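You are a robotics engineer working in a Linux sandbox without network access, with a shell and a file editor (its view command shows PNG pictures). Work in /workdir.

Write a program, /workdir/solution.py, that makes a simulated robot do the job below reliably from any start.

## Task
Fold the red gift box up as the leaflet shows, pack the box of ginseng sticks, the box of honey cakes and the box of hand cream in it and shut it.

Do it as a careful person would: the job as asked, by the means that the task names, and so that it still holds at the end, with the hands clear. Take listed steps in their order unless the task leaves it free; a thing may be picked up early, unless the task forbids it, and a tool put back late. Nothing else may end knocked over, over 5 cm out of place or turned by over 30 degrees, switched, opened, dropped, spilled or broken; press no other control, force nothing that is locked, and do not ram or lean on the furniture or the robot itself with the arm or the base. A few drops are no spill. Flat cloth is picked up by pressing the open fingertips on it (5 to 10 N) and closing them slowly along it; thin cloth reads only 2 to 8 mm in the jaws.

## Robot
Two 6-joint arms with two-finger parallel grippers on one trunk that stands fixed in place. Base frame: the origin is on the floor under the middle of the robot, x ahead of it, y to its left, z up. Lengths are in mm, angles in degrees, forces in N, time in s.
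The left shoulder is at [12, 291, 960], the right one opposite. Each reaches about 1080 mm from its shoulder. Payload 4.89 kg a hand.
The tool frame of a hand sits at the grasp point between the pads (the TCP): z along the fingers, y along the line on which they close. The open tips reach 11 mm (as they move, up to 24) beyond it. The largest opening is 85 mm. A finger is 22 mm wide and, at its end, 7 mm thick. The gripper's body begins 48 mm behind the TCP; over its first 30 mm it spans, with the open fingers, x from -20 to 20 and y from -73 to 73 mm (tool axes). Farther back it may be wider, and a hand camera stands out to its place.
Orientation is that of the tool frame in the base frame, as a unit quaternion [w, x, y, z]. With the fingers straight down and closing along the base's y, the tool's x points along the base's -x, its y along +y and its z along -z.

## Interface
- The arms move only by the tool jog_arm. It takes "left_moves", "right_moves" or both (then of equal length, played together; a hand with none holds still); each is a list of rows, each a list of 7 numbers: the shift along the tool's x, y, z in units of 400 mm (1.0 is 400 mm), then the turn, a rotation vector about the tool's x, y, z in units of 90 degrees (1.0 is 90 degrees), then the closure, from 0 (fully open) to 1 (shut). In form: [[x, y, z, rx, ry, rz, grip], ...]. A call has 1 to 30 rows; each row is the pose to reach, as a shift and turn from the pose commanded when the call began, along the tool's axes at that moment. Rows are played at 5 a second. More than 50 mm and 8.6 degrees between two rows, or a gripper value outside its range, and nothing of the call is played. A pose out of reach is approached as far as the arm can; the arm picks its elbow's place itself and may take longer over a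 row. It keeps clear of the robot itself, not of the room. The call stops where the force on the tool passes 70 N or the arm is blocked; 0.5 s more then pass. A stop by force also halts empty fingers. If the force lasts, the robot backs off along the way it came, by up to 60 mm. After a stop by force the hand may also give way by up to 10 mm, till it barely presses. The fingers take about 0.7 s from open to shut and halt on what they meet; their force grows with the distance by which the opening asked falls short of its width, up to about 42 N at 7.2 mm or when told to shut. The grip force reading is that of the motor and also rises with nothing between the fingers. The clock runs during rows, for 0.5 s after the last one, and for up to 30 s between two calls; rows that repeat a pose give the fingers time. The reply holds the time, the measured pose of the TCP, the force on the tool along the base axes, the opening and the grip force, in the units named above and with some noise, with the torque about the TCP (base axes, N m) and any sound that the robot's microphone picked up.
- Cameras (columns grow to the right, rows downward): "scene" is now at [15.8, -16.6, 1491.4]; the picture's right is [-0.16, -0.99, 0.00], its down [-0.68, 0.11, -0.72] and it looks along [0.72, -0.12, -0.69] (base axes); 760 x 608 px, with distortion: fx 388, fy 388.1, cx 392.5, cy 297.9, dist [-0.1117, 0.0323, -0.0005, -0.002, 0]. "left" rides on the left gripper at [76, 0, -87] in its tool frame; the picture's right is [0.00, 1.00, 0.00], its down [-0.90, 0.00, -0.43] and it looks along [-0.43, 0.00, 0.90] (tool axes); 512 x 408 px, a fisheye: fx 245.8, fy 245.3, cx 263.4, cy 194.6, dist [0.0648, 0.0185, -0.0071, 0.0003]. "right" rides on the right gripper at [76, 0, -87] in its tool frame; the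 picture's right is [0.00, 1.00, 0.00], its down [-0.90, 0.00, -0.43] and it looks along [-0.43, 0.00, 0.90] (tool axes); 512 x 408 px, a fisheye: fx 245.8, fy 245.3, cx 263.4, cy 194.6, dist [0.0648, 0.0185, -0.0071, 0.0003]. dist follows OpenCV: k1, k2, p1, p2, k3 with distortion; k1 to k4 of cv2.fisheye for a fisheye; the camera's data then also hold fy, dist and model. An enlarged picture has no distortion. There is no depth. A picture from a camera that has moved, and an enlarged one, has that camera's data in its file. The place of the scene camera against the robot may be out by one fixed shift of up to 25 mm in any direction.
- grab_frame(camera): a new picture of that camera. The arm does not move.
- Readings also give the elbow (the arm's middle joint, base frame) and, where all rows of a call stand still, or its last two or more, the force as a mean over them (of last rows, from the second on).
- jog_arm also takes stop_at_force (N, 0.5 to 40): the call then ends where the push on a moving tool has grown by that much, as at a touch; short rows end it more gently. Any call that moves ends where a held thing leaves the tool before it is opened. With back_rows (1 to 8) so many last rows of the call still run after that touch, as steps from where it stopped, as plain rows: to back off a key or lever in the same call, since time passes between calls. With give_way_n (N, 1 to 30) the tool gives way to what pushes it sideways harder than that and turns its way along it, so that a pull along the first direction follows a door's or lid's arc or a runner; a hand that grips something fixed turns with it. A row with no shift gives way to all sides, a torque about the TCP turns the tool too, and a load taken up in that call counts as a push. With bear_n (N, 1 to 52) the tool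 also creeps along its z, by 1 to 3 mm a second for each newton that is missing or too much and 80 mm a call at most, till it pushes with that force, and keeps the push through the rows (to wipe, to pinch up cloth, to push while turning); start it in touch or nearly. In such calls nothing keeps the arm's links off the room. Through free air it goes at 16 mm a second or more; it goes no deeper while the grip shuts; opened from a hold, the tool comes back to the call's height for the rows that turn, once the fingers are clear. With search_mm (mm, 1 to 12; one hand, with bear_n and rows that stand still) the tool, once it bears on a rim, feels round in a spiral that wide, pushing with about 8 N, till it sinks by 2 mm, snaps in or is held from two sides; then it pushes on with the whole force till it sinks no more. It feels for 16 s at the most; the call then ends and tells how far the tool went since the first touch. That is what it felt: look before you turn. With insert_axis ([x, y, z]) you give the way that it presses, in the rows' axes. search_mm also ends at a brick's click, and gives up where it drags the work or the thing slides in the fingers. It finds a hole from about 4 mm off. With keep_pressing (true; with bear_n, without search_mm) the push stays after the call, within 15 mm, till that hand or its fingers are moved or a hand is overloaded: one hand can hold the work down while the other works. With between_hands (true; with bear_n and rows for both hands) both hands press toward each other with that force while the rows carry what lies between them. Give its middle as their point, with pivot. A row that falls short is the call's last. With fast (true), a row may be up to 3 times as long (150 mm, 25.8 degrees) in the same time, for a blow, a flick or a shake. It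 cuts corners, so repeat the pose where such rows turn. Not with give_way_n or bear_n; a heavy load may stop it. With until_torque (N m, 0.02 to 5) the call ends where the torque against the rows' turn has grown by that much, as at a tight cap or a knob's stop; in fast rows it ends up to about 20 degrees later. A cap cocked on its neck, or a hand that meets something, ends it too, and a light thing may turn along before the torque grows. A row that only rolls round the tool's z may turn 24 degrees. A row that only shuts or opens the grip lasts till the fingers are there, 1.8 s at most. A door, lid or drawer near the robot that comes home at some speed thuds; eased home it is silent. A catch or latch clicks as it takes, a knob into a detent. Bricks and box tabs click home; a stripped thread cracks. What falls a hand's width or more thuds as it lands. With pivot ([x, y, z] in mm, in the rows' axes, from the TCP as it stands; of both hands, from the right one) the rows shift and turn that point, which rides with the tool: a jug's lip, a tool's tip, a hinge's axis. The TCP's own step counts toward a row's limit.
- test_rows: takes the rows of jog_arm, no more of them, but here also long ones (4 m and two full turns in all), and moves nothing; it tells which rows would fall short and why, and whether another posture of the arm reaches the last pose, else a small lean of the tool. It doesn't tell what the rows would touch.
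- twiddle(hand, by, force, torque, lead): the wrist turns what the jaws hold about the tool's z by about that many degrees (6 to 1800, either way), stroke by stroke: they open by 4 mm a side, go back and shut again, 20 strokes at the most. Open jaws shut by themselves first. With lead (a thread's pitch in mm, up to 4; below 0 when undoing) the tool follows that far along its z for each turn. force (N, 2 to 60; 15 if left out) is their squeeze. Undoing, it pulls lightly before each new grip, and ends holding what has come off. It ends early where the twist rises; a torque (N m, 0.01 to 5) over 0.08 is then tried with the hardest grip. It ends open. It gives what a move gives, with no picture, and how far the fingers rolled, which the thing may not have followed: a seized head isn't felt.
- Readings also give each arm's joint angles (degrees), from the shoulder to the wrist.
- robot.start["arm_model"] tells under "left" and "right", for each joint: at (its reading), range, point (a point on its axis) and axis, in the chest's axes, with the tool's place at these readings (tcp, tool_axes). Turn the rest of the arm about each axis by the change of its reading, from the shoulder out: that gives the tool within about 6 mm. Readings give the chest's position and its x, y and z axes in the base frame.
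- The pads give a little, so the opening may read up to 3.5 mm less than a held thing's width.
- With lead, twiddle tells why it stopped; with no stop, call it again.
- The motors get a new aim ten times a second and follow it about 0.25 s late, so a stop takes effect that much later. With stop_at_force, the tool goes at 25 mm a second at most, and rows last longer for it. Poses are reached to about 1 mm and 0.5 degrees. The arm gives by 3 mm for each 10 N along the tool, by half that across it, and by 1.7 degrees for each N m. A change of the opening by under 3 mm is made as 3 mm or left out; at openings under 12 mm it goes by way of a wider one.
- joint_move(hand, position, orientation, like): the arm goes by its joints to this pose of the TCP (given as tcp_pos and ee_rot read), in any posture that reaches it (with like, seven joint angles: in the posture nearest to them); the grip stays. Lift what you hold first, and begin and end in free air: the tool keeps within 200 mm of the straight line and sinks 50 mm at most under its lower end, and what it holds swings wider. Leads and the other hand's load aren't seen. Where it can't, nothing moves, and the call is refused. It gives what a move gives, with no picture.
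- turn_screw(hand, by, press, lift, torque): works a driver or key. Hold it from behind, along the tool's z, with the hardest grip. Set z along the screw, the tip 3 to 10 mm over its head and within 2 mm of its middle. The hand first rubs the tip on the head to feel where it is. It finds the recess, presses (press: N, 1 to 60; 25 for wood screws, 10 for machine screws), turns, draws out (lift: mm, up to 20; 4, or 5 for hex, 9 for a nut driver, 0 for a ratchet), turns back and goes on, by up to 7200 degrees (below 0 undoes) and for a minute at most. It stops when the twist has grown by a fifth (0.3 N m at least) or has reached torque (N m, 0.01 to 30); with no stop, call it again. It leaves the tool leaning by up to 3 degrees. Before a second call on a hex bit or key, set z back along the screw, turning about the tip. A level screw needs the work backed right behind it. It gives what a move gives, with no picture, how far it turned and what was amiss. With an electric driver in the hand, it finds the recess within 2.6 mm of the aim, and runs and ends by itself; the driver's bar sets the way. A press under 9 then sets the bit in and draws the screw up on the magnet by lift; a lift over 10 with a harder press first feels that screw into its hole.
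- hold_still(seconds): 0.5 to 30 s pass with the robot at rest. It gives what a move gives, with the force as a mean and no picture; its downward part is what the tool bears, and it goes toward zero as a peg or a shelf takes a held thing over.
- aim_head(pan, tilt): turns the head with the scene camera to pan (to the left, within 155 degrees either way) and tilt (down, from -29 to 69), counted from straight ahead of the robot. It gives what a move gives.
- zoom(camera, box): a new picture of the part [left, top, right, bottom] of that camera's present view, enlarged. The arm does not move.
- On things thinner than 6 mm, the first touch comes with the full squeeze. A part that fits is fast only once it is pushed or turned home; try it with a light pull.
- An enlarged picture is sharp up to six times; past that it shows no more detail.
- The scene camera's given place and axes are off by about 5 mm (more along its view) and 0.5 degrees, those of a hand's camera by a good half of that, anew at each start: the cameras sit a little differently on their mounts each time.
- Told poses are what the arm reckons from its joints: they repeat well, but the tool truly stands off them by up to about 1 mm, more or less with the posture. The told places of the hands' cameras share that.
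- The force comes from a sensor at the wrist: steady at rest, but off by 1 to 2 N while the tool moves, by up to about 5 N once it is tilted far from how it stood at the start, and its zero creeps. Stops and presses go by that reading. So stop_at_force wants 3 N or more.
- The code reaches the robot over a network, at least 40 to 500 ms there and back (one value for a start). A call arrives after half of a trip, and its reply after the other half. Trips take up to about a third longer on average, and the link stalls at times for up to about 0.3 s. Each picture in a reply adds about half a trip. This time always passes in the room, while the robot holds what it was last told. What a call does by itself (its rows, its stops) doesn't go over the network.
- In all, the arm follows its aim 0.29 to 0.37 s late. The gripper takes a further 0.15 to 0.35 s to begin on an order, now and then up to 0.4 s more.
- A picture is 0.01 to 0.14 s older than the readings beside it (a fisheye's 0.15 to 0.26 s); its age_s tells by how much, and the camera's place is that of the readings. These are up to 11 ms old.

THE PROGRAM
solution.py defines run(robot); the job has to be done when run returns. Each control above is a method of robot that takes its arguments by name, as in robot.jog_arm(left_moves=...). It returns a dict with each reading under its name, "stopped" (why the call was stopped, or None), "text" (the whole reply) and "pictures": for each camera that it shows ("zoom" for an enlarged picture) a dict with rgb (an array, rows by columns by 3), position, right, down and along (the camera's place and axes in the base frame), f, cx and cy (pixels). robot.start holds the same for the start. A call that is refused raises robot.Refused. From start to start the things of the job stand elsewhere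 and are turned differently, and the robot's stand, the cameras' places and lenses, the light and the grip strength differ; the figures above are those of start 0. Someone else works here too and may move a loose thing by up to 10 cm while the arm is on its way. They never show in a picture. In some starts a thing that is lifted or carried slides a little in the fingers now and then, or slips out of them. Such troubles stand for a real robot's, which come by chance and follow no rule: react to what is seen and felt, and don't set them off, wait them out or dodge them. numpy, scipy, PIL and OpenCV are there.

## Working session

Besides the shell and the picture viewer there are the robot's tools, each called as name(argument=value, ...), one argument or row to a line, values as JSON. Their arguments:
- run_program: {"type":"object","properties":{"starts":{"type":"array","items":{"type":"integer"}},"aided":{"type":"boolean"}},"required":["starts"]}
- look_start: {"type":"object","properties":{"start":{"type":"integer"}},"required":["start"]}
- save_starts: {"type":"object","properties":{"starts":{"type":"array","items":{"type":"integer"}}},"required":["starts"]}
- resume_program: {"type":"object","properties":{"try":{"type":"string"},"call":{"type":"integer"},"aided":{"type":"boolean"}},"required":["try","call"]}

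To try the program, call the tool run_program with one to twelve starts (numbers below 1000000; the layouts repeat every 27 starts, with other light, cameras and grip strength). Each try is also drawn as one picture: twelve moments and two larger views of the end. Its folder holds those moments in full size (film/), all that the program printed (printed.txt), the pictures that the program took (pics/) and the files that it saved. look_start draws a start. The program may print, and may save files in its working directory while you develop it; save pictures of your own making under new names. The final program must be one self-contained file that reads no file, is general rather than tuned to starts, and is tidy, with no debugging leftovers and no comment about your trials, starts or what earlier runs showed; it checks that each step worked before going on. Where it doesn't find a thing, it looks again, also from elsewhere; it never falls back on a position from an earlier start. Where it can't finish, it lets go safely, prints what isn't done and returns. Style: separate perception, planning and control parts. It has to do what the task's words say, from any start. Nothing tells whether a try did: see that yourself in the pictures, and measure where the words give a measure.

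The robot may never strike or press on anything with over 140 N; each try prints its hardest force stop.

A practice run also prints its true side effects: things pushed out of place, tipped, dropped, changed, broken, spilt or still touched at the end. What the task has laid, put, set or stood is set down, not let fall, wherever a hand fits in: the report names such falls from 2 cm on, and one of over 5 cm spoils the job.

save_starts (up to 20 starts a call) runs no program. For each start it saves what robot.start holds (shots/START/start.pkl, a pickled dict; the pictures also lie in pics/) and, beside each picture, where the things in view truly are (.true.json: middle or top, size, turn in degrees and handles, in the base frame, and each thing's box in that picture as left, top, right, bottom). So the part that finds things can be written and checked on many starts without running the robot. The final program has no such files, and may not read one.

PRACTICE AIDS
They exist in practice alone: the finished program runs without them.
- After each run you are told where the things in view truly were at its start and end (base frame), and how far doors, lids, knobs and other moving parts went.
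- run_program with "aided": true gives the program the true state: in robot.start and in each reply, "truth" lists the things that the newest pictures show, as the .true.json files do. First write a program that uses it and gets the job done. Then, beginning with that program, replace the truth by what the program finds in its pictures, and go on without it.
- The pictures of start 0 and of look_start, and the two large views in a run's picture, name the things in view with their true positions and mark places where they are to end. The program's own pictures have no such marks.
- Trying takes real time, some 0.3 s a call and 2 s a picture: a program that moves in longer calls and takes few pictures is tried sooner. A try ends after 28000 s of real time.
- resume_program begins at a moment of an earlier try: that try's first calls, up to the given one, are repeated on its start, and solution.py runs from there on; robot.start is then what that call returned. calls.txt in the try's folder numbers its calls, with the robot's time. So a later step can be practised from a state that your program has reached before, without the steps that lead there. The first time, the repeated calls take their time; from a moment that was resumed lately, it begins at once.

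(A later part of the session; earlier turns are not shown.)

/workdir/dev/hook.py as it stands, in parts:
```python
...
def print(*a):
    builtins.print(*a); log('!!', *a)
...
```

```bash
cd /workdir; cut -c1-250 runs/038_start20/log.txt | head -30; echo; cut -c1-250 runs/038_start0/log.txt | head -42
```

```text
== STEP 0 after call 0 t=0.0 real=0: slide the blank to the workplace
#2 slide:7 l[-167.8   83.3  163. ] F[-0.1 -0.5 -0.3] g0 r[162.3 -88.7 164.8] F[-0.3  0.2 -0.4] g0 |  BOX[-29.5 -11.3   1. ]y1t0 ginse[ 156.7 -284.1   12. ]y-46t0 honey[ 222.5 -219.7   12. ]y-46t0 hand [ 288.3 -155.3   12. ]y-46t0  right hand out of r
!! Could not slide the blank to the workplace: a pose is out of reach
#3 withdraw:4 l[-167.9   83.4  199.9] F[ 0.1  0.3 -0.3] g0 r[162.3 -88.7 151.7] F[-0.2  0.1 -0.4] g0 |  
#4 watch:1 l[-334.   397.1  161.1] F[-0.9 -0.9 -0.2] g50 r[162.5 -88.4 151.8] F[0.2 0.1 0.1] g0 |  
#5 withdraw:4 l[-334.4  398.7  163.7] F[-0.5 -1.6  0. ] g50 r[159.8 -89.9 170. ] F[ 0.2 -0.4 -0.8] g0 |   right hand out of reach, approached as far as the arm can: row 2 (row 2: joint 3 at its end (1 is at the shoulder); short by 7.0 mm and 0.0 degr
!! While taking the hands away: a pose is out of reach
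#6 withdraw:4 l[-334.3  398.7  163.7] F[-0.6 -1.3  0.2] g50 r[158.6 -90.8 181.5] F[-0.2  0.1 -0.8] g0 |   right hand out of reach, approached as far as the arm can: row 2 (row 2: joint 3 at its end (1 is at the shoulder); short by 13.0 mm and 0.0 deg
!! While taking the hands away: a pose is out of reach
#8 slide:7 l[-321.8  364.1  162.9] F[-1.3 -0.5  0.5] g47 r[157.6 -85.  180.5] F[ 0.2 -0.5  0.2] g0 |   right hand out of reach, approached as far as the arm can: row 1 (row 1: joint 3 at its end (1 is at the shoulder); short by 30.0 mm and 0.0 degree
!! Could not slide the blank to the workplace: a pose is out of reach
#9 withdraw:4 l[-327.1  386.2  204. ] F[-0.8 -1.4 -0.2] g0 r[157.6 -85.  180.5] F[-0.  -0.4  0. ] g0 |  
#10 watch:1 l[-332.9  398.2  162. ] F[-0.4 -1.7  0.1] g50 r[157.8 -84.8 180.4] F[ 0.1 -0.2 -0.6] g0 |  
#11 withdraw:4 l[-333.2  399.5  164.9] F[-0.6 -1.4  0.1] g50 r[156.1 -86.  192.3] F[ 0.6 -0.8 -0.4] g0 |   right hand out of reach, approached as far as the arm can: row 2 (row 2: joint 3 at its end (1 is at the shoulder); short by 13.0 mm and 0.0 de
!! While taking the hands away: a pose is out of reach
#12 withdraw:4 l[-333.2  399.6  164.8] F[-0.2 -1.3  0.1] g50 r[154.5 -86.7 204.6] F[ 0.6 -0.1 -1. ] g0 |   right hand out of reach, approached as far as the arm can: row 2 (row 2: joint 3 at its end (1 is at the shoulder); short by 13.0 mm and 0.0 de
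!! While taking the hands away: a pose is out of reach
#14 slide:7 l[-302.6  342.2  162.7] F[-1.  -0.8 -0.5] g41 r[159.7 -85.4 176.8] F[-0.4 -0.2  0.1] g0 |   right hand out of reach, approached as far as the arm can: row 2 (row 2: joint 3 at its end (1 is at the shoulder); short by 28.0 mm and 1.0 degre
!! Could not slide the blank to the workplace: a pose is out of reach
#15 withdraw:4 l[-308.2  361.1  204.6] F[-0.5 -0.1 -0.1] g0 r[159.7 -85.2 176.8] F[-0.2 -0.3 -0.2] g0 |  
#16 watch:1 l[-332.6  397.3  162.4] F[-0.6 -1.3  0.5] g50 r[159.7 -85.3 176.8] F[-0.  -0.4  0.2] g0 |  
#17 withdraw:4 l[-332.9  398.7  165. ] F[-0.5 -1.2  0.1] g50 r[157.8 -86.4 188.6] F[ 0.1 -0.2 -0.9] g0 |   right hand out of reach, approached as far as the arm can: row 2 (row 2: joint 3 at its end (1 is at the shoulder); short by 13.0 mm and 0.0 de
!! While taking the hands away: a pose is out of reach
#18 withdraw:4 l[-332.8  398.7  165. ] F[-0.8 -1.5  0.1] g50 r[156.5 -87.5 200.9] F[-0.4 -0.1 -0.4] g0 |   right hand out of reach, approached as far as the arm can: row 2 (row 2: joint 3 at its end (1 is at the shoulder); short by 13.0 mm and 0.0 de
!! While taking the hands away: a pose is out of reach
#20 slide:7 l[-301.9  341.2  162.1] F[-0.6 -0.4  0.6] g41 r[160.2 -85.1 175. ] F[0. 0. 0.] g0 |   right hand out of reach, approached as far as the arm can: row 2 (row 2: joint 3 at its end (1 is at the shoulder); short by 26.0 mm and 1.0 degrees)
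!! Could not slide the blank to the workplace: a pose is out of reach
#21 withdraw:4 l[-307.5  360.6  204.8] F[-0.8 -1.2 -0.2] g0 r[160.2 -85.1 175. ] F[0.3 0.1 0. ] g0 |  
#22 watch:1 l[-333.2  397.9  162.2] F[-0.4 -1.1  0.4] g50 r[160.2 -85.2 175. ] F[-0.1 -0.4 -0.5] g0 |  
#23 withdraw:4 l[-333.3  399.4  164.8] F[-0.7 -1.3  0.4] g50 r[158.9 -86.1 186.5] F[-0.  -0.5 -1. ] g0 |   right hand out of reach, approached as far as the arm can: row 2 (row 2: joint 3 at its end (1 is at the shoulder); short by 13.0 mm and 0.0 de

== STEP 0 after call 0 t=0.0 real=0: slide the blank to the workplace
#2 slide:7 l[-168.5   83.5  163.2] F[0.2 0.  0.5] g0 r[167.8 -83.3 163.1] F[-0.2 -0.2 -0.4] g0 |  BOX[ -1.2 -27.9   1. ]y-1t0 ginse[ 278.3 -308.9   12. ]y-28t0 honey[ 322.2 -227.    12. ]y-28t0 hand [ 365.4 -146.2   12. ]y-28t0 
  LOOK#4 0.7s [717.  -69.7 718.8] -12.8 moved[ -0.9 -24.4] sup[(99, 43), (185, 1)]  ERR[ 0.2  3.5 -6.2] y0.2 
#5 slide:7 l[-168.4   83.    44.5] F[-0.2 -0.5  0.3] g0 r[168.2 -83.4  45.4] F[-0.4  0.6 -0.1] g0 |  
  LOOK#7 0.2s [716.8 -69.3 719.5] -12.8 moved[-0.3  0.4] sup[(80, 19), (79, 0)]  ERR[-0.1  3.8 -5.5] y0.2 
#8 land:3 l[-167.8   83.     7.1] F[ 0.4 -0.4  0.2] g0 r[168.5 -83.4   6.9] F[-0.3  0.1 -0.3] g0 |  
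#9 land:7 l[-168.1   83.     5.1] F[-1.7  0.   7. ] g0 r[168.1 -83.6   5.5] F[-1.6 -0.3  5.3] g0 |  
#10 land:7 l[-168.    83.     5.1] F[-0.8 -0.1  5. ] g0 r[168.1 -83.6   5.5] F[-1.7 -0.5  5.3] g0 |  
#11 land:7 l[-168.    83.     5.1] F[-0.1 -0.1  3.1] g0 r[168.1 -83.6   5.5] F[-1.3 -0.4  3.8] g0 |  
#12 land:7 l[-168.    83.     5.1] F[-0.2 -0.2  3.3] g0 r[168.1 -83.6   5.5] F[-0.5  0.2  2.7] g0 |  
#13 slide:15 l[-157.3   72.5    5. ] F[-2.   1.2  4.1] g0 r[157.1 -72.3   5.5] F[ 0.7 -0.9  2.1] g0 |  
#14 slide:18 l[-213.8   86.5    5.3] F[ 2.3 -0.9  3.5] g0 r[100.1 -58.3   5.5] F[ 1.4 -1.4  2.7] g0 |  BOX[-55.4  14.3   7.5]y-0t0 
#15 slide:18 l[-270.5  100.4    5.1] F[ 2.1 -0.2  2.6] g0 r[ 42.9 -44.3   5.5] F[ 2.9 -0.9  3.7] g0 |  BOX[-111.8   28.1    7.5]y-0t0 
#16 slide:18 l[-313.   121.4    5.3] F[-1.3 -2.3  4. ] g0 r[ -7.9 -41.6   5.4] F[0.4 2.3 3. ] g0 |  BOX[-160.6   39.6    7.5]y-2t0 
#17 slide:18 l[-279.6  164.5    5.1] F[-2.4 -1.1  3.9] g0 r[-40.3 -84.9   5.4] F[1.3 0.8 3.3] g0 |  BOX[-159.6   39.8    7.5]y-21t0 
#18 slide:18 l[-234.6  195.4    5.1] F[-1.3 -0.3  2.4] g0 r[ -84.6 -116.1    5.3] F[2.  0.5 2.7] g0 |  BOX[-158.7   40.     7.5]y-39t0 
#19 slide:18 l[-182.9  223.     5.1] F[-1.9 -1.1  4.4] g0 r[-135.8 -119.5    5.5] F[ 0.  -1.4 -0.5] g0 |  BOX[-160.1   50.9    6.5]y-56t0 
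#20 slide:18 l[-127.4  262.6    5.4] F[-0.3 -0.2  0.7] g0 r[-187.9  -77.8    5.5] F[ 1.2 -2.1  3. ] g0 |  BOX[-161.2   91.7    7.5]y-74t0 
#21 slide:18 l[-121.9  265.7    5. ] F[-0.5 -1.   2.3] g0 r[-193.3  -72.3    5.3] F[ 1.2 -2.4  3.1] g0 |  BOX[-161.1   95.8    7.5]y-76t0 
#22 slide:23 l[-161.8   76.8    0.8] F[ 0.6 -0.1 -0.1] g0 r[161.9 -78.1   0.2] F[-0.8  0.   0.2] g0 |  
#23 slide:24 l[-161.8   77.2   59.8] F[0.5 0.1 0.2] g0 r[162.1 -77.9  59.6] F[-0.4 -0.2 -0.5] g0 |  
#26 place_blank:4 l[-129.4   89.5  156.5] F[ 0.1 -0.1  0.1] g85 r[129.5  89.5 156.5] F[-0.6 -0.1 -1. ] g85 |  
  LOOK#28 1.0s FAILED
!! Could not slide the blank to the workplace: the gift box can't be made out
#29 withdraw:4 l[-129.7   90.1  220. ] F[0.1 0.1 0.1] g85 r[129.3  89.5 169.6] F[-0.4 -0.2 -0.7] g85 |  
#30 watch:1 r[129.3  89.5 169.6] F[-0.5  0.  -0.8] g85 |  
#31 withdraw:4 r[129.8  89.7 219.8] F[-0.7  0.  -0.9] g85 |  
#32 watch:1 |  
#34 slide:7 l[-167.7  -84.   152.9] F[-0.2  0.   0.1] g0 r[167.5  82.6 152.8] F[-0.3 -0.6 -0.5] g0 |  
  LOOK#36 0.8s [582.   60.2 723.9] -89.3 moved[24.8 -3. ] sup[(147, 2), (122, 32)]  ERR[-0.2  1.  -1.1] y-0.3 
#37 slide:7 l[-167.8  -84.    45.4] F[0.4 0.2 0.1] g0 r[168.1  83.6  44.6] F[-0.  -0.5 -0.2] g0 |  
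  LOOK#39 0.2s [581.6  60.5 724.8] -89.2 moved[-0.3 -0.4] sup[(84, 5), (80, 7)]  ERR[-0.5  0.7 -0.2] y-0.2 
#40 land:3 l[-167.5  -83.8    7. ] F[0.6 0.2 0.1] g0 r[168.4  83.5   6.8] F[ 0.   0.3 -0.1] g0 |  
#41 land:7 l[-167.6  -84.     1.8] F[ 0.4 -0.   0.3] g0 r[168.1  83.7   1.9] F[-0.2 -1.   0.2] g0 |  
#42 land:7 l[-167.5  -83.8   -0. ] F[0.3 0.1 0.3] g0 r[167.9  83.5  -0. ] F[ 0.1 -0.3  0.1] g0 |  
#43 land:7 l[-167.5  -83.9   -0.1] F[-0.1 -0.9  5.9] g0 r[167.9  83.5  -0. ] F[ 0.3 -1.2  3.9] g0 |  
#44 land:7 l[-167.5  -83.9   -0.1] F[ 0.3 -0.1  3.1] g0 r[167.9  83.5  -0. ] F[ 0.4 -1.1  4.3] g0 |  
#45 land:7 l[-167.5  -83.9   -0.1] F[ 0.1 -0.3  3. ] g0 r[167.9  83.5  -0. ] F[-0.1 -0.5  2.3] g0 |  
#46 slide:15 l[-157.2  -73.2   -0.2] F[-1.2 -1.8  3.7] g0 r[157.   73.1  -0. ] F[1.3 0.8 2.7] g0 |  
#47 slide:18 l[-157.4  -67.2   -0.3] F[ 0.2 -1.9  3.5] g0 r[157.1  73.3  -0. ] F[-1.3 -2.1  3.6] g0 |  BOX[0.6 2.4 2.2]y-1t0 
#48 slide:23 l[-161.8  -77.8    0.8] F[ 0.5 -0.1 -0.2] g0 r[162.1  77.    1. ] F[-0.9 -0.7  0.1] g0 |  
#49 slide:24 l[-161.9  -77.9   60.1] F[-0.  -0.1 -0.3] g0 r[162.1  77.1  59.1] F[-0.3 -0.3 -0.8] g0 |  
```

```bash
cd /workdir; cat src/a_model.py src/b_see.py
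```

```text
"""Folds the red gift box, packs the three small boxes in it and shuts it.

The box frame lies on the table under the middle of the box's floor: x runs along the long
side to the right, y towards the lid, z up. Lengths are in mm, angles in degrees, forces in N.
A fold angle is 0 on the flat blank and 90 on the finished box.
"""
import re
from dataclasses import dataclass, field, replace
from functools import partial
from typing import NamedTuple

import cv2
import numpy as np
from scipy.spatial.transform import Rotation


# ======================================================================================
# Geometry, and the things of the job
# ======================================================================================

def vec(*values):
    return np.array(values, float)


def sind(degrees):
    return np.sin(np.radians(degrees))


def cosd(degrees):
    return np.cos(np.radians(degrees))


def unit(v):
    return v / np.linalg.norm(v, axis=-1, keepdims=True)


def wrap(degrees):
    return (degrees + 180) % 360 - 180


def turn(axis, degrees):
    return cv2.Rodrigues(np.radians(degrees) * np.asarray(axis, float))[0]


def direction(degrees):
    return vec(cosd(degrees), sind(degrees), 0)


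class Mishap(Exception):
    """Something didn't go as planned; the step has to be begun again or given up."""


X, Y, Z = np.eye(3)
LEFT, RIGHT = -1, 1
FRONT, BACK = -1, 1
SIDE = {LEFT: "left", RIGHT: "right"}
WALL = {FRONT: "front", BACK: "back"}

CARD = 3.0          # thickness
WALL_Y = 59.0       # hinges of the front and back walls
EAR_X = 95.0        # hinges of the ears
SIDE_X = 98.3       # hinges of the outer side walls
WING_X = 87.0       # hinges of the lid's wings
RIM_Z = 76.5        # the lid's hinge on the finished box
LID_LENGTH = 114.4


class Panel(NamedTuple):
    """A convex piece of the blank. Each corner comes with the kind of the edge that starts there:
    "c" is cut, "f" is a fold and "-" is not straight enough to be measured."""
    parent: str
    hinge: tuple
    axis: np.ndarray
    corners: list
    edges: str


def blank_panels():
    def oblong(x, y0, y1):
        return [(-x, y0), (x, y0), (x, y1), (-x, y1)]

    flap = [(81, 248.4), (81, 299), (78.6, 308), (72, 314.6), (63, 317)]
    panels = {
        "floor": Panel("", (0, 0), X, oblong(SIDE_X, -WALL_Y, WALL_Y), "ffff"),
        "front": Panel("floor", (0, -WALL_Y), -X, [(96, -59), (-96, -59), (-96, -134.5), (-12, -134.5),
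                                                   (12, -134.5), (96, -134.5)], "ffc-cf"),
        "back": Panel("floor", (0, WALL_Y), X, oblong(96, WALL_Y, 134), "ffff"),
        "lid": Panel("back", (0, 134), X, oblong(WING_X, 134, 248.4), "ffff"),
        "flap": Panel("lid", (0, 248.4), X, flap + [(-x, y) for x, y in flap[::-1]], "cccccccccf"),
    }
    ear = [(95, 62), (146, 62.5), (149, 66), (149, 117), (125, 130.5), (95, 132)]
    wing = [(87, 138), (98, 139), (120, 149), (140, 168), (152, 187), (152, 219), (87, 243)]
    outer = [(SIDE_X, -60.5), (173.3, -60.5), (173.3, 60.5), (SIDE_X, 60.5)]
    strip = [(173.3, -57), (180.1, -57), (180.1, 57), (173.3, 57)]
    inner = [(180.1, -57), (254, -53), (254, -17), (254, 17), (254, 53), (180.1, 57)]
    for side, name in SIDE.items():
        parts = [("front ear", "front", EAR_X, [(x, -y) for x, y in ear], "c-cccf"),
                 ("back ear", "back", EAR_X, ear, "c-cccf"),
                 ("wing", "lid", WING_X, wing, "ccccccf"),
                 ("outer", "floor", SIDE_X, outer, "cfcf"),
                 ("strip", f"{name} outer", 173.3, strip, "----"),
                 ("inner", f"{name} strip", 180.1, inner, "c-c-cf")]
        for part, parent, x, corners, edges in parts:
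            panels[f"{name} {part}"] = Panel(parent, (side * x, 0), -side * Y,
                                             [(side * a, b) for a, b in corners], edges)
    return panels


PANELS = blank_panels()


@dataclass
class Box:
    """Where the gift box is in the base frame, and how far its panels are folded."""
    origin: np.ndarray
    yaw: float
    folds: dict = field(default_factory=lambda: dict.fromkeys(PANELS, 0.0))

    @property
    def axes(self):
        return turn(Z, self.yaw)

    def to_base(self, points):
        return self.origin + np.asarray(points, float) @ self.axes.T

    def from_base(self, points):
        return (points - self.origin) @ self.axes

    def folded(self, folds):
        return replace(self, folds={**self.folds, **folds})

    def placements(self):
        """Rotations and shifts that take each panel from the flat blank to the base frame."""
        placed = {"": (self.axes, self.origin)}
        for name, panel in PANELS.items():
            rotation, shift = placed[panel.parent]
            hinge = vec(*panel.hinge, CARD / 2)
            fold = turn(panel.axis, self.folds[name])
            placed[name] = rotation @ fold, shift + rotation @ (hinge - fold @ hinge)
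        return tuple(np.array([placed[name][k] for name in PANELS]) for k in (0, 1))


class Good(NamedTuple):
    name: str
    length: float
    width: float
    tone: tuple     # see TONES


class Spot(NamedTuple):
    """Where a good lies: the middle of its top face and the direction of its length."""
    middle: np.ndarray
    heading: float


GOODS = [Good("box of ginseng sticks", 125, 54, (0.03, -0.52, -0.1)),
         Good("box of honey cakes", 110, 52, (-0.19, 0.27, 0.25)),
         Good("box of hand cream", 120, 42, (-0.47, 0.13, 0.0))]
GOOD_HEIGHT = 17.0
TRAY_FLOOR = 4.0
ROUGH_TABLE_HEIGHT = 725.0      # only to start the search; the cameras and the fingers measure it


# ======================================================================================
# Perception
# ======================================================================================

CAMERAS = ("scene", "left", "right")
CARD_REDNESS = 0.105


class View:
    """A picture with its camera. `mount` is the camera's error: a shift and a turn in its own axes."""

    def __init__(self, camera, picture, mount):
        self.camera, self.picture = camera, picture
        self.told_axes = unit(np.array([picture[k] for k in ("right", "down", "along")], float))
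        self.position, self.axes = self.placed(mount)
        self.rgb = cv2.GaussianBlur(np.asarray(picture["rgb"], np.float32), (0, 0), 0.6)

    def placed(self, mount):
        position = self.picture["position"] + mount[:3] @ self.told_axes
        return position, cv2.Rodrigues(np.radians(mount[3:]))[0] @ self.told_axes

    def project(self, points):
        x, y, z = np.moveaxis((points - self.position) @ self.axes.T, -1, 0)
        data, k = self.picture, self.picture.get("dist")
        if data.get("model") == "fisheye":
            radius = np.maximum(np.hypot(x, y), 1e-9)
            angle = np.arctan2(radius, z)
            seen = angle < 1.15
            scale = angle * np.polyval([*k[::-1], 1], angle ** 2) / radius
            x, y = x * scale, y * scale
        else:
            x, y = x / np.maximum(z, 1), y / np.maximum(z, 1)
            r2 = x * x + y * y
            seen = (z > 1) & (r2 < 2.5)
            if k is not None and len(k):
                scale = np.polyval([k[4], k[1], k[0], 1], r2)
                x, y = (x * scale + 2 * k[2] * x * y + k[3] * (r2 + 2 * x * x),
                        y * scale + 2 * k[3] * x * y + k[2] * (r2 + 2 * y * y))
        pixels = np.stack([data["cx"] + data["f"] * x, data["cy"] + data.get("fy", data["f"]) * y], -1)
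        return np.where(seen[..., None], pixels, -100.0)

    def colours(self, points, image=None):
        """The picture at a two-dimensional array of points; black where they are out of view."""
        pixels = self.project(points).astype(np.float32)
        return cv2.remap(self.rgb if image is None else image, pixels[..., 0], pixels[..., 1], cv2.INTER_LINEAR)


def red_part(rgb):
    """Zero for wood and for grey, and linear in the colour, so blur doesn't shift an edge."""
    return rgb @ np.float32([0.57, -1, 0.43])


def redness(rgb):
    return red_part(rgb) / (rgb.sum(-1) + 30)


def is_card(rgb):
    return redness(rgb) > CARD_REDNESS


def is_wood(rgb):
    r, g, b = np.moveaxis(rgb, -1, 0)
    return (redness(rgb) < 0.07) & (r > 1.25 * b + 12) & (g > 1.12 * b + 6) & (r > 80)


class Outline:
    """Points along the panels' edges and on their faces, as they lie on the flat blank."""

    def __init__(self, spacing=5.0):
        most = max(len(panel.corners) for panel in PANELS.values())
        self.normals = np.zeros((len(PANELS), most, 2))
        self.offsets = np.ones((len(PANELS), most))
        edges, faces = [], []
        for index, panel in enumerate(PANELS.values()):
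            corners = np.array(panel.corners, float)
            for k, (a, b, kind) in enumerate(zip(corners, np.roll(corners, -1, 0), panel.edges)):
                normal = unit(vec(b[1] - a[1], a[0] - b[0]))
                normal *= np.sign(normal @ (a - corners.mean(0)))
                self.normals[index, k], self.offsets[index, k] = normal, normal @ a
                count = 0 if kind == "-" else int(np.linalg.norm(b - a) / spacing)
                edges += [(index, kind == "c", *(a + (b - a) * (j + 1) / (count + 1) + normal * (kind == "f")), *normal)
                          for j in range(count)]
            low, high = corners.min(0) + 10, corners.max(0) - 5
            faces += [(index, x, y, CARD / 2) for x in np.arange(low[0], high[0], 26)
                      for y in np.arange(low[1], high[1], 26)
                      if (self.normals[index] @ (x, y) < self.offsets[index]).all()]
        edges, faces = np.array(edges), np.array(faces)
        self.panel, self.cut = edges[:, 0].astype(int), edges[:, 1] > 0
        self.point, self.outward = edges[:, 2:4], np.pad(edges[:, 4:], ((0, 0), (0, 1)))
        self.face_panel, self.face_point = faces[:, 0].astype(int), faces[:, 1:]

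    def cast(self, placements, eye, points):
        """How far from the eye the rays through the points meet card, and whether that is on a face."""
        rotations, shifts = placements
        start = np.einsum("pji,pj->pi", rotations, eye - shifts)
        rays = unit(points - eye) @ rotations
        near = np.where(start[:, 2] > CARD / 2, CARD, 0.0)
        hits = []
        for level in (near, CARD - near):
            reach = (level - start[:, 2])[:, None] / (rays[..., 2] + 1e-12)
            flat = start[:, None, :2] + reach[..., None] * rays[..., :2]
            inside = (flat @ self.normals.transpose(0, 2, 1) <= self.offsets[:, None]).all(-1)
            hits.append(np.where(inside & (reach > 0), reach, np.inf).min(0))
        return np.minimum(*hits), np.isfinite(hits[0]) & (hits[0] <= hits[1])


OUTLINE = Outline()


def place_points(placements, panel, points):
    return np.einsum("nij,nj->ni", placements[0][panel], points) + placements[1][panel]


class Edges:
    """The points of the box's edges at which a view should show red giving way to another colour."""

    def __init__(self, view, box, panels=None):
        placements = rotations, shifts = box.placements()
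        wanted = np.array([panels is None or name in panels for name in PANELS])[OUTLINE.panel]
        panel, cut = OUTLINE.panel[wanted], OUTLINE.cut[wanted]
        face = rotations[panel, :, 2]
        upper = ((view.position - shifts[panel]) * face).sum(1) > CARD / 2
        flat = np.c_[OUTLINE.point[wanted], CARD * upper]
        point = place_points(placements, panel, flat)
        outward = np.einsum("nij,nj->ni", rotations[panel], OUTLINE.outward[wanted])
        along, ray = np.cross(face, outward), unit(point - view.position)
        across = unit(np.cross(ray, along))
        across *= np.sign((across * outward).sum(1))[:, None]
        distance = np.linalg.norm(point - view.position, axis=1)
        pixel = np.maximum(distance / view.picture["f"], 0.6)
        steps = np.stack([-1.2 - 1.5 * pixel, 0.3 + 0.2 * pixel, 1.3 * pixel, 4 + 2 * pixel])
        reach, on_face = (a.reshape(4, -1) for a in OUTLINE.cast(
            placements, view.position, (point + steps[..., None] * across).reshape(-1, 3)))
        bare = np.isinf(reach[2:]).all(0)
        keep = ((abs((face * ray).sum(1)) > 0.2) & on_face[0] & (abs(reach[0] - distance) < 5 - 5 * steps[0])
                & (bare | cut & ~on_face[1] & ~on_face[2] & (reach[1:3] > distance - 3).all(0)))
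        self.view = view
        self.panel, self.flat, self.point, self.along, self.across, self.pixel, self.bare = (
            a[keep] for a in (panel, flat, point, along, across, pixel, bare))

    def shifts(self, reach):
        """How far outward of each point the nearest such edge lies in the picture; nan for none within reach."""
        if not len(self.point):
            return np.zeros(0)
        reach = np.broadcast_to(reach, self.pixel.shape)
        half = int((2 * reach / self.pixel).max()) + 12
        offsets = np.arange(-half, half + 1) * self.pixel[:, None] / 2
        rgb = self.view.colours(self.point[:, None] + offsets[..., None] * self.across[:, None])
        red, share, light = red_part(rgb), redness(rgb), rgb.sum(-1)

        def at(values, steps):
            return np.roll(values, -steps, 1)

        drop = at(red, -2) - at(red, 2)
        inside = at(share, -4)
        outside = np.min([at(share, k) for k in range(1, 6)], 0)
        gripper = (at(share, 11) < 0.07) & (at(light, 11) < 0.8 * at(light, -4))
        found = ((drop >= at(drop, -1)) & (drop > at(drop, 1)) & (drop > 0.22 * at(red, -4)) & ~gripper
                 & (inside > CARD_REDNESS) & (outside < 0.65 * inside) & (abs(offsets) <= reach[:, None]))
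        best = np.arange(len(drop)), np.where(found, abs(offsets), np.inf).argmin(1)
        before, peak, after = at(drop, -1)[best], drop[best], at(drop, 1)[best]
        fraction = (after - before) / np.maximum(4 * peak - 2 * before - 2 * after, 1e-6)
        return np.where(found.any(1), offsets[best] + fraction * self.pixel / 2, np.nan)

    def contradicted(self):
        """Points with wood where the card should be, or card where there should be none."""
        if not len(self.point):
            return np.zeros(0, bool)
        offsets = (2.5 + 1.5 * self.pixel)[:, None] * vec(-1, 1)
        rgb = self.view.colours(self.point[:, None] + offsets[..., None] * self.across[:, None])
        return is_wood(rgb[:, 0]) | self.bare & is_card(rgb[:, 1])


def support(views, box, panels=None):
    """How many edge points the views confirm, and how many they contradict."""
    edges = [Edges(view, box, panels) for view in views]
    return (sum(np.isfinite(e.shifts(1.5 + e.pixel / 2)).sum() for e in edges),
            sum(e.contradicted().sum() for e in edges))


def search_box(view, box, reach, step, turns):
    """The best match of the box's shape to the red in the view, on a grid of places round `box`."""
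    evidence = cv2.GaussianBlur(is_card(view.rgb) - 0.7 * is_wood(view.rgb).astype(np.float32), (0, 0), 1.5)
    edges = Edges(view, box)
    faces = box.from_base(place_points(box.placements(), OUTLINE.face_panel, OUTLINE.face_point))
    ring = box.from_base((edges.point + 14 * edges.across)[edges.bare][::4])
    points, signs = np.vstack([faces, ring]), np.r_[np.ones(len(faces)), -np.ones(len(ring))]
    grid = np.arange(-reach, reach + 1, step)
    shifts = np.array([(x, y, 0.0) for x in grid for y in grid])
    scores = np.array([view.colours(replace(box, yaw=box.yaw + t).to_base(points) + shifts[:, None], evidence) @ signs
                       for t in turns])
    t, s = np.unravel_index(scores.argmax(), scores.shape)
    return replace(box, origin=box.origin + shifts[s], yaw=wrap(box.yaw + turns[t]))


def scan_fold(views, box, name, low, high, step=2.5):
    """The fold angle in a range at which most edges of the panel, and of those it carries, are seen."""
    carried = {name}
    for other, panel in PANELS.items():
        if panel.parent in carried:
            carried.add(other)
    hinge, axis = vec(*PANELS[name].hinge, 0), PANELS[name].axis

    def score(angle):
        total = 0.0
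        for view in views:
            edges = Edges(view, box.folded({name: angle}), carried)
            slack = 2 + np.radians(step) * np.linalg.norm(np.cross(edges.flat - hinge, axis), axis=1)
            total += np.nansum(1 - (edges.shifts(slack) / slack) ** 2) - 0.5 * edges.contradicted().sum()
        return total

    return max(np.arange(low, high + step, step), key=score)


def fit_box(views, box, mounts, fold_spread, height_spread=0.0, mount_spread=None, reaches=(10, 5, 3, 2.5)):
    """Robust least squares on the edges. What is given a spread is fitted along with the box's place.
    Returns the box and the cameras' mounts."""
    mount_spread = mount_spread or {}
    names, cameras = list(fold_spread), list(mount_spread)
    spread = np.concatenate([[30, 30, height_spread + 1e-6, 10], list(fold_spread.values()), *mount_spread.values()])

    def state(p):
        folds = {name: box.folds[name] + d for name, d in zip(names, p[4:])}
        errors = {camera: mounts[camera] + d for camera, d in zip(cameras, p[4 + len(names):].reshape(-1, 6))}
        return Box(box.origin + p[:3], box.yaw + p[3], {**box.folds, **folds}), {**mounts, **errors}

    def residuals(p, matches):
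        fitted, errors = state(p)
        placements, parts = fitted.placements(), []
        for view, panel, flat, plane, pixel in matches:
            position, axes = view.placed(errors[view.camera])
            parts.append((((place_points(placements, panel, flat) - position) @ axes.T) * plane).sum(1) / pixel)
        return np.concatenate(parts)

    p = np.zeros(len(spread))
    for reach in reaches:
        fitted, errors = state(p)
        matches = []
        for view in views:
            view.position, view.axes = view.placed(errors[view.camera])
            edges = Edges(view, fitted)
            shifts = edges.shifts(reach)
            ok = np.isfinite(shifts)
            rays = edges.point[ok] + shifts[ok, None] * edges.across[ok] - view.position
            planes = unit(np.cross(rays, edges.along[ok])) @ view.axes.T
            matches.append((view, edges.panel[ok], edges.flat[ok], planes, np.hypot(edges.pixel[ok], 0.7)))
        error = residuals(p, matches)
        slopes = np.stack([(residuals(p + d, matches) - error) / 0.01 for d in np.eye(len(p)) * 0.01], 1)
        step = np.zeros(len(p))
        for scale in (reach, reach / 2, reach / 4, reach / 4):
            weighted = slopes.T / (1 + ((error + slopes @ step) / scale) ** 2) / 4
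            step = -np.linalg.solve(weighted @ slopes + np.diag(spread ** -2.0), weighted @ error + p / spread ** 2)
        p += step
    fitted, errors = state(p)
    for view in views:
        view.position, view.axes = view.placed(errors[view.camera])
    return fitted, errors



# Colours as log(R/G), log(B/G) and log(G), each less that of the table in the same picture.
TONES = {"table": (0, 0, 0), "glare": (-0.08, 0.1, 0.15), "tray": (0.13, -0.15, -0.6), "floor": (0.38, -0.6, -1.5),
         "card": (0.7, 0.25, -1.0), "metal": (-0.15, 0.33, -1.0), "blue": (-0.6, 0.6, -0.2),
         **{good.name: good.tone for good in GOODS}}


def sort_colours(rgb):
    """The index in TONES of the nearest colour for each pixel."""
    light = np.log(rgb + 4)
    tone = light - light[..., 1:2] * np.float32([1, 0, 1])
    wood = is_wood(rgb)
    if wood.mean() < 0.01:
        return np.zeros(wood.shape, int)
    wood &= light[..., 1] >= np.median(light[wood][:, 1])
    tone = (tone - np.median(tone[wood], 0))[..., [0, 2, 1]]
    return np.argmin([(((tone - known) / (1, 1.2, 4)) ** 2).sum(-1) for known in TONES.values()], 0)


def plane_grid(middle, reach, step):
    x, y = np.meshgrid(*[np.arange(-reach, reach + step, step)] * 2)
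    return middle + np.stack([x, y, 0 * x], -1)


def find_good(view, good, middle, reach):
    """The spot of the patch that best has the good's colour and size, on the level of `middle`; or None."""
    step = max(reach / 200, 1.0)
    points = plane_grid(middle, reach, step)
    mask = np.uint8(sort_colours(view.colours(points)) == list(TONES).index(good.name))
    for operation, size in ((cv2.MORPH_OPEN, 3), (cv2.MORPH_CLOSE, 14), (cv2.MORPH_OPEN, 10)):
        brush = cv2.getStructuringElement(cv2.MORPH_ELLIPSE, (int(size / step) | 1,) * 2)
        mask = cv2.morphologyEx(mask, operation, brush)
    best, least = None, 0.3 + reach / 2500
    for contour in cv2.findContours(mask, cv2.RETR_EXTERNAL, cv2.CHAIN_APPROX_NONE)[0]:
        centre, size, angle = cv2.minAreaRect(contour)
        heading = angle if size[0] > size[1] else angle + 90
        centre = points[0, 0] + step * vec(*centre, 0)
        eye = view.position - centre
        flank = eye * (1, 1, 0) * GOOD_HEIGHT / (eye[2] + GOOD_HEIGHT)
        expected = vec(good.length, good.width) + abs(flank @ turn(Z, heading))[:2]
        misfit = (abs(step * (vec(max(size), min(size)) + 1) - expected).sum() / 100
                  + 1 - cv2.contourArea(cv2.convexHull(contour)) / max(size[0] * size[1], 1))
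        if misfit < least:
            best, least = Spot(centre - flank / 2, heading), misfit
    return best


def table_share(view, middle, points):
    """For each point, the share of its surroundings that shows table top or card."""
    grid = plane_grid(middle, 300, 5)
    solid = np.isin(sort_colours(view.colours(grid)), [list(TONES).index(k) for k in ("table", "glare", "card")])
    return [solid[np.linalg.norm(grid - point, axis=-1) < 50].mean() for point in points]


class Eyes:
    """Takes the pictures, and keeps the cameras' errors as measured on the flat blank."""

    def __init__(self, robot):
        self.robot = robot
        self.mounts = {camera: np.zeros(6) for camera in CAMERAS}
        self.calibrated = False
        self.scene = None

    def view(self, camera):
        picture = self.robot.grab_frame(camera=camera)["pictures"][camera]
        if camera == "scene":
            self.scene = picture
        return View(camera, picture, self.mounts[camera])

    def aim(self, point):
        x, y, z = point - self.scene["position"]
        self.robot.aim_head(pan=np.degrees(np.arctan2(y, x)), tilt=np.degrees(np.arctan2(-z, np.hypot(x, y))))
        return self.view("scene")

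    def close_up(self, points):
        """An enlarged part of the scene camera's view that holds the points."""
        pixels = View("scene", self.scene, self.mounts["scene"]).project(np.reshape(points, (-1, 3)))
        size = vec(*np.shape(self.scene["rgb"])[1::-1])
        low, high = pixels.min(0) - 15, pixels.max(0) + 15
        half = size / 2 * np.clip(((high - low) / size).max(), 1 / 6, 1)
        centre = np.clip((low + high) / 2, half, size - half)
        reply = self.robot.zoom(camera="scene", box=[int(round(v)) for v in (*(centre - half), *(centre + half))])
        return View("scene", reply["pictures"]["zoom"], self.mounts["scene"])

    def box_views(self, box):
        views = [self.view(camera) for camera in SIDE.values()]
        corners = place_points(box.placements(), OUTLINE.panel, np.pad(OUTLINE.point, ((0, 0), (0, 1))))
        return views + [self.close_up(corners)] if self.calibrated else views

    def find_blank(self, expected):
        """The rough place of the flat blank, from the head; it turns if the blank isn't in view."""
        for offset in (None, 0, -350, 350):
            view = self.view("scene") if offset is None else self.aim(expected + offset * Y)
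            box = search_box(view, Box(expected, 0), 350, 25, np.arange(-180, 180, 10))
            box = search_box(view, box, 24, 6, np.arange(-8, 9, 2))
            faces = place_points(box.placements(), OUTLINE.face_panel, OUTLINE.face_point)
            if is_card(view.colours(faces[None])).mean() > 0.55:
                return box, view
        raise Mishap("the flat blank is nowhere to be seen")

    def calibrate(self, box, views):
        """Fits the errors of all cameras to the flat blank, seen by the hands from several sides."""
        spread = dict.fromkeys(SIDE.values(), [3, 3, 3, 0.4, 0.4, 0.4])
        box, self.mounts = fit_box(views, box, self.mounts, {}, 0, spread)
        scene = self.close_up(plane_grid(box.to_base(vec(0, 90, 0)), 240, 240))
        apparent = search_box(scene, search_box(scene, box, 72, 6, [-2, 0, 2]), 6, 2, [-1, 0, 1])
        self.mounts["scene"] = self.mounts["scene"] + np.r_[scene.told_axes @ (box.origin - apparent.origin), 0, 0, 0]
        spread = {**dict.fromkeys(spread, [2, 2, 2, 0.3, 0.3, 0.3]), "scene": [20, 20, 20, 0.6, 0.6, 0.6]}
        box, self.mounts = fit_box(views + [scene], box, self.mounts, {}, 0, spread)
        self.calibrated = True
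        return box

    def track(self, box, doubts):
        """The box as it is now. `doubts` gives a range for each fold that may be far from what `box` has."""
        views = self.box_views(box)
        spread = {name: 3 if abs(angle) > 5 else 1 for name, angle in box.folds.items() if name != "floor"}
        height_spread = 0 if self.calibrated else 3
        for start in (box, *views[::-1]):
            if isinstance(start, View):
                start = search_box(start, box, 132, 12, np.arange(-32, 33, 4))
                start = search_box(views[-1], start, 12, 3, np.arange(-4, 5, 2)) if self.calibrated else start
            found = fit_box(views, start, self.mounts, spread, height_spread)[0]
            for name, (low, high) in doubts.items():
                found = found.folded({name: scan_fold(views, found, name, low, high)})
            if doubts:
                found = fit_box(views, found, self.mounts, spread, height_spread, reaches=(4, 2.5))[0]
            confirmed, contradicted = support(views, found)
            if confirmed > 60 + 5 * contradicted:
                return found
        raise Mishap("the gift box can't be made out")

    def spot_from_head(self, good, middle, reach):
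        spot = find_good(self.close_up(plane_grid(middle, reach * 0.8, reach * 0.8)), good, middle, reach)
        return spot and (find_good(self.close_up(plane_grid(spot.middle, 120, 120)), good, spot.middle, 160) or spot)

    def spot_from_hand(self, hand, good, middle):
        return find_good(self.view(SIDE[hand]), good, middle, 200)

    def sees_in_box(self, good, box, height):
        """Whether the good's colour fills a fair part of its top's area inside the box."""
        view = self.close_up(plane_grid(box.origin + 40 * Z, 150, 150))
        points = plane_grid(height * Z, 200, 2)
        mine = sort_colours(view.colours(box.to_base(points))) == list(TONES).index(good.name)
        inside = (abs(points[..., 0]) < 92) & (abs(points[..., 1]) < WALL_Y)
        return 4 * (mine & inside).sum() > 0.3 * good.length * good.width
```

```bash
cd /workdir; ls runs/038_start0/pics | head -20 | tr '\n' ' '; python3 - <<'E'
import cv2,glob,numpy as np
f=sorted(glob.glob('runs/038_start0/pics/*.png'))
print(len(f)); print([x.split('/')[-1] for x in f][:20])
E
cat sheet.py; grep -n "LOOK\|CAL\|!!\|STEP" runs/038_start3/log.txt | cut -c1-220
```

```text
000_left.json 000_left.png 000_right.json 000_right.png 000_scene.json 000_scene.png 001_scene.json 001_scene.png 003_left.json 003_left.png 004_right.json 004_right.png 007_left.json 007_left.png 008_right.json 008_right.png 032_scene.json 032_scene.png 034_left.json 034_left.png 35
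['000_left.png', '000_right.png', '000_scene.png', '001_scene.png', '003_left.png', '004_right.png', '007_left.png', '008_right.png', '032_scene.png', '034_left.png', '035_right.png', '043_scene.png', '045_left.png', '046_right.png', '049_left.png', '050_right.png', '064_scene.png', '066_left.png', '067_right.png', '075_scene.png']
#!/usr/bin/env python3
import sys,glob,os
from PIL import Image,ImageDraw
# sheet.py [run-prefix|-] cols width [numbers...]
runs=sorted(glob.glob('/workdir/runs/*/'))
r=runs[-1] if len(sys.argv)<2 or sys.argv[1]=='-' else [x for x in runs if os.path.basename(x[:-1]).startswith(sys.argv[1])][-1]
cols=int(sys.argv[2]) if len(sys.argv)>2 else 2; w=int(sys.argv[3]) if len(sys.argv)>3 else 600
fs=[f for f in sorted(glob.glob(r+'pics/*.png')) if not os.path.basename(f).startswith('000')]
if len(sys.argv)>4:
    a=sys.argv[4:]
    if a[0][0]=='-': fs=fs[int(a[0]):]
    elif a[0] in('zoom','left','right','scene'): fs=[f for f in fs if a[0] in os.path.basename(f)]; fs=fs[int(a[1]):(int(a[2]) if len(a)>2 else None)] if len(a)>1 else fs
    else: fs=[f for f in fs if int(os.path.basename(f).split('_')[0]) in map(int,a)]
h=int(w*.8); M=Image.new('RGB',(cols*w,((len(fs)-1)//cols+1)*h))
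for i,f in enumerate(fs):
    im=Image.open(f).convert('RGB').resize((w,h),Image.LANCZOS); ImageDraw.Draw(im).text((4,2),os.path.basename(f)[:-4],fill=(0,255,0),font_size=16); M.paste(im,(i%cols*w,i//cols*h))
M.save('/workdir/tmp/s.jpg',quality=88); print(r,len(fs))
1:== STEP 0 after call 0 t=0.0 real=0: slide the blank to the workplace
3:  LOOK#4 0.2s [ 641.6 -114.   726.4] -50.4 moved[-1.1  9.6] sup[(78, 8), (170, 0)]  ERR[-1.   0.4  1.4] y-0.4 
5:  LOOK#7 0.2s [ 641.6 -113.6  725.5] -50.4 moved[-0.3  0.2] sup[(72, 0), (82, 0)]  ERR[-1.3  0.6  0.5] y-0.4 
17:!! Could not slide the blank to the workplace: stopped in row 6 (left hand): the force on the tool passed its limit at 70 N (the readings are from after the stop); the commanded pose is now the measured one
23:  LOOK#26 0.2s [580.1  50.7 723.6] -85.2 moved[-2.2  8.3] sup[(180, 2), (144, 1)]  ERR[-1.7  0.3 -1.4] y-0.2 
25:  LOOK#29 0.2s [581.   50.6 723.3] -85.1 moved[0.2 0.8] sup[(105, 0), (82, 0)]  ERR[-1.5  1.1 -1.7] y-0.1 
36:  LOOK#43 0.2s [585.9  61.  724.8] -89.4 moved[-1.   0.9] sup[(219, 7), (224, 3)]  ERR[-2.9  0.9 -0.2] y-0.4 
38:  CAL [585.7  58.8 725. ] -89.2 ERR[-0.8  0.7 -0. ] y-0.2 scene[-4.65, -1.95, 10.91, -0.41, -0.07, 0.17] left[0.79, 1.99, -1.62, 0.04, 0.2, 0.03] right[-2.53, -1.09, 2.25, 0.09, -0.35, 0.35]
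39:== STEP 1 after call 49 t=61.5 real=192: crease the front wall
41:  LOOK#53 0.3s [586.1  58.8 725. ] -89.2 moved[-0.   0.4] sup[(184, 0), (304, 1), (273, 0)]  ERR[-0.8  1.1 -0. ] y-0.2 
47:  LOOK#61 0.3s [586.8  57.  725. ] -89.1 moved[1.8 0.7] sup[(93, 0), (256, 1), (294, 0)]  ERR[-1.   0.8 -0. ] y-0.1 
55:  LOOK#71 0.5s [590.7  55.1 725. ] -88.9 moved[2.  3.8] sup[(72, 0), (245, 0), (256, 1)] F=15 ERR[-1.1  0.7 -0. ] y0.1 
56:== STEP 2 after call 71 t=93.1 real=282: raise the lid end
80:  LOOK#97 1.2s [586.5  54.3 725. ] -88.4 moved[ 0.7 -4.2] sup[(69, 5), (206, 13), (216, 13)] B=48 ERR[-1.3 -0.5 -0. ] y0.6 
81:== STEP 3 after call 97 t=140.1 real=405: fold up the front wall
89:  LOOK#107 0.3s [587.2  54.2 725. ] -88.5 moved[0.1 0.7] sup[(61, 0), (198, 12), (225, 12)]  ERR[-1.2  0.2 -0. ] y0.5 
96:  LOOK#116 0.7s [588.9  54.  725. ] -88.0 moved[0.2 1.7] sup[(66, 1), (163, 16), (301, 12)] F=88 ERR[-1.   0.9 -0. ] y-0.0 
97:== STEP 4 after call 116 t=182.4 real=495: fold up the back wall
105:  LOOK#126 0.2s [588.2  54.4 725. ] -88.0 moved[-0.4 -0.7] sup[(48, 2), (192, 9), (347, 13)]  ERR[-1.4  0.3 -0. ] y0.0 
112:  LOOK#135 0.9s [586.7  54.4 725. ] -88.5 moved[-0.1 -1.6] sup[(55, 2), (211, 8), (387, 0)] B=89 ERR[-0.4  0.7 -0. ] y0.5 
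113:== STEP 5 after call 135 t=225.8 real=583: turn in the right front ear
118:  LOOK#142 0.5s [587.6  54.4 725. ] -88.3 moved[0. 1.] sup[(57, 1), (194, 6), (372, 0)] rfe=-2 ERR[-0.4  1.6 -0. ] y-0.3 
119:!! Could not turn in the right front ear: the right front ear panel is folded by only -2 degrees
124:  LOOK#149 0.3s [587.1  54.6 725. ] -88.2 moved[-0.1 -0.5] sup[(177, 14), (203, 6), (391, 0)]  ERR[-1.5  1.2 -0. ] y-0.2 
128:  LOOK#155 0.2s [587.3  54.4 725. ] -88.2 moved[0.1 0.2] sup[(57, 0), (194, 7), (374, 0)]  ERR[-1.4  1.3 -0. ] y-0.2 
133:  LOOK#162 0.6s [587.3  54.4 725. ] -88.2 moved[ 0. -0.] sup[(58, 0), (193, 6), (375, 0)] rfe=-2 ERR[-1.4  1.3 -0. ] y-0.2 
134:!! Could not turn in the right front ear: the right front ear panel is folded by only -2 degrees
139:  LOOK#169 0.2s [587.   54.5 725. ] -88.1 moved[-0.  -0.3] sup[(175, 14), (200, 7), (391, 0)]  ERR[-1.4  1.  -0. ] y-0.1 
143:  LOOK#175 0.3s [587.3  54.4 725. ] -88.2 moved[0.  0.3] sup[(55, 0), (193, 6), (376, 0)]  ERR[-1.4  1.4 -0. ] y-0.2 
148:  LOOK#182 0.5s [587.4  54.3 725. ] -88.2 moved[0.1 0.1] sup[(56, 0), (200, 6), (373, 0)] rfe=-2 ERR[-0.3  1.4 -0. ] y-0.2 
149:!! Could not turn in the right front ear: the right front ear panel is folded by only -2 degrees
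154:  LOOK#189 0.3s [587.4  54.5 725. ] -88.2 moved[-0.2 -0. ] sup[(169, 14), (206, 7), (390, 0)]  ERR[-1.5  1.4 -0. ] y-0.2 rfe-90
158:  LOOK#195 0.3s [587.3  54.4 725. ] -88.1 moved[ 0.1 -0.1] sup[(55, 1), (198, 6), (376, 0)]  ERR[-1.4  1.3 -0. ] y-0.1 
163:  LOOK#202 0.5s [587.2  54.4 725. ] -88.2 moved[ 0. -0.] sup[(58, 0), (229, 6), (371, 0)] rfe=80 ERR[-0.4  1.2 -0. ] y-0.2 
164:== STEP 6 after call 202 t=355.6 real=885: turn in the right back ear
169:  LOOK#209 0.8s [587.3  54.9 725. ] -88.2 moved[-0.5  0.1] sup[(54, 1), (238, 2), (342, 0)] rbe=88 ERR[-0.9  1.3 -0. ] y-0.2 
170:== STEP 7 after call 209 t=377.0 real=948: turn in the left front ear
175:  LOOK#216 0.3s [587.1  55.  725. ] -88.1 moved[-0.1 -0.1] sup[(177, 6), (147, 2), (315, 5)]  ERR[-1.   1.2 -0. ] y-0.1 rfe-6
180:  LOOK#223 0.2s [587.3  55.1 725. ] -88.1 moved[-0.   0.1] sup[(167, 4), (51, 4), (285, 0)]  ERR[-1.   1.3 -0. ] y-0.1 rfe-6
185:  LOOK#230 0.7s [587.2  55.2 725. ] -88.0 moved[-0.1 -0.1] sup[(96, 4), (62, 3), (277, 0)] lfe=-2 ERR[-1.1  1.2 -0. ] y-0.0 lfe-86 rfe-6
186:!! Could not turn in the left front ear: the left front ear panel is folded by only -2 degrees
192:  LOOK#238 0.3s [586.1  55.3 725. ] -88.4 moved[-0.1 -1.1] sup[(161, 5), (150, 5), (304, 4)]  ERR[-1.2  1.1 -0. ] y-0.4 rfe-6
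194:  LOOK#242 0.4s [586.   55.4 725. ] -88.4 moved[-0.2 -0.1] sup[(158, 6), (152, 4), (307, 5)]  ERR[-1.4  1.  -0. ] y-0.4 rfe-5
199:  LOOK#249 0.3s [586.1  55.4 725. ] -88.3 moved[-0.   0.2] sup[(145, 5), (62, 3), (276, 0)]  ERR[-1.4  1.2 -0. ] y-0.3 lfe-86 rfe-5
204:  LOOK#256 0.8s [586.1  55.6 725. ] -88.4 moved[-0.1 -0.1] sup[(157, 1), (58, 3), (265, 0)] lfe=82 ERR[-1.5  1.1 -0. ] y-0.4 rfe-5
205:== STEP 8 after call 256 t=453.4 real=1128: turn in the left back ear
210:  LOOK#263 0.8s [586.   55.3 725. ] -88.3 moved[ 0.3 -0.1] sup[(189, 6), (46, 2), (243, 0)] lbe=84 ERR[-1.2  1.  -0. ] y-0.3 lfe-4 rfe-4
211:== STEP 9 after call 263 t=476.8 real=1196: set the front and back walls upright
217:  LOOK#271 0.7s [586.5  55.5 725. ] -88.7 moved[-0.2  0.6] sup[(273, 3), (97, 4), (242, 0)] F=107 ERR[-1.5  0.6 -0. ] y0.3 F+17 lfe-5
218:== STEP 10 after call 271 t=493.0 real=1246: raise the left outer wall
231:  LOOK#286 0.5s [586.2  55.  725. ] -88.6 moved[ 0.5 -0.4] sup[(186, 6), (96, 5), (189, 1)] lo=44 ERR[-2.   0.2 -0. ] y0.4 F+18 lfe-5
232:== STEP 11 after call 286 t=517.1 real=1311: lock the left inner wall
243:  LOOK#299 0.8s [587.  58. 725.] -88.6 moved[-2.9  0.9] sup[(229, 9), (99, 3), (151, 2)] lo=93 ERR[-1.9  1.1 -0. ] y0.4 F+19 lfe-9
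244:== STEP 12 after call 299 t=545.4 real=1386: raise the right outer wall
249:  LOOK#306 0.3s [587.1  57.  725. ] -88.7 moved[1. 0.] sup[(157, 0), (280, 5), (180, 1)]  ERR[-0.9  1.1 -0. ] y0.3 F+19 lfe-9 lbe-7
253:  LOOK#312 0.3s [587.   56.7 725. ] -88.7 moved[ 0.2 -0.1] sup[(68, 0), (255, 4), (174, 0)]  ERR[-0.7  1.  -0. ] y0.3 F+19 lfe-9 lbe-7
269:  LOOK#330 0.7s [587.2  57.  725. ] -88.7 moved[-0.3  0.3] sup[(71, 0), (193, 6), (172, 0)] ro=43 ERR[-1.   1.3 -0. ] y0.3 F+19 lfe-9 lbe-7 ls-4
270:== STEP 13 after call 330 t=585.0 real=1477: lock the right inner wall
274:!! Could not lock the right inner wall: stopped in row 15 (right hand): the force on the tool passed its limit at 74 N (the readings are from after the stop); the commanded pose is now the measured one
281:  LOOK#342 0.3s [586.6  58.9 725. ] -89.0 moved[-1.9 -0.6] sup[(149, 6), (211, 7), (177, 0)]  ERR[-0.9  0.6 -0. ] y0.0 F+19 lfe-9 lbe-7 ri+4
283:  LOOK#346 0.3s [586.6  58.8 725. ] -89.0 moved[ 0.1 -0. ] sup[(157, 5), (212, 7), (175, 0)]  ERR[-0.8  0.6 -0. ] y0.0 F+18 lfe-9 lbe-7 ri+4
288:  LOOK#353 0.3s [586.6  59.  725. ] -89.1 moved[-0.2 -0. ] sup[(70, 0), (186, 10), (174, 0)]  ERR[-1.   0.6 -0. ] y-0.1 F+19 lfe-9 lbe-7 ri+4
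298:  LOOK#365 0.9s [586.9  58.8 725. ] -88.9 moved[0.2 0.3] sup[(73, 0), (158, 34), (122, 16)] ro=51 ERR[-0.8  0.9 -0. ] y0.1 F+20 lfe-9 lbe-7 rfe-5 rs+33
299:!! Could not lock the right inner wall: the right outer panel is folded by only 51 degrees
304:  LOOK#372 0.4s [586.3  59.1 725. ] -88.8 moved[-0.3 -0.6] sup[(157, 7), (181, 37), (126, 17)]  ERR[-0.1  1.3 -0. ] y0.2 F+19 lfe-9 lbe-7 rs+33 ri+54
309:  LOOK#379 0.4s [586.2  59.2 725. ] -88.9 moved[-0.1 -0.1] sup[(78, 1), (156, 34), (122, 17)]  ERR[-0.2  1.2 -0. ] y0.1 F+20 lfe-9 lbe-7 rfe-4 rs+33
312:!! Could not lock the right inner wall: stopped in row 2 (right hand): the force on the tool passed its limit at 79 N (the readings are from after the stop); the commanded pose is now the measured one
320:  LOOK#391 2.7s FAILED
321:!! Could not lock the right inner wall: the gift box can't be made out
324:!! Not done: lock the right inner wall; pack the box of ginseng sticks; pack the box of honey cakes; pack the box of hand cream; turn in the right wing; turn in the left wing; crease the flap; shut the lid
```

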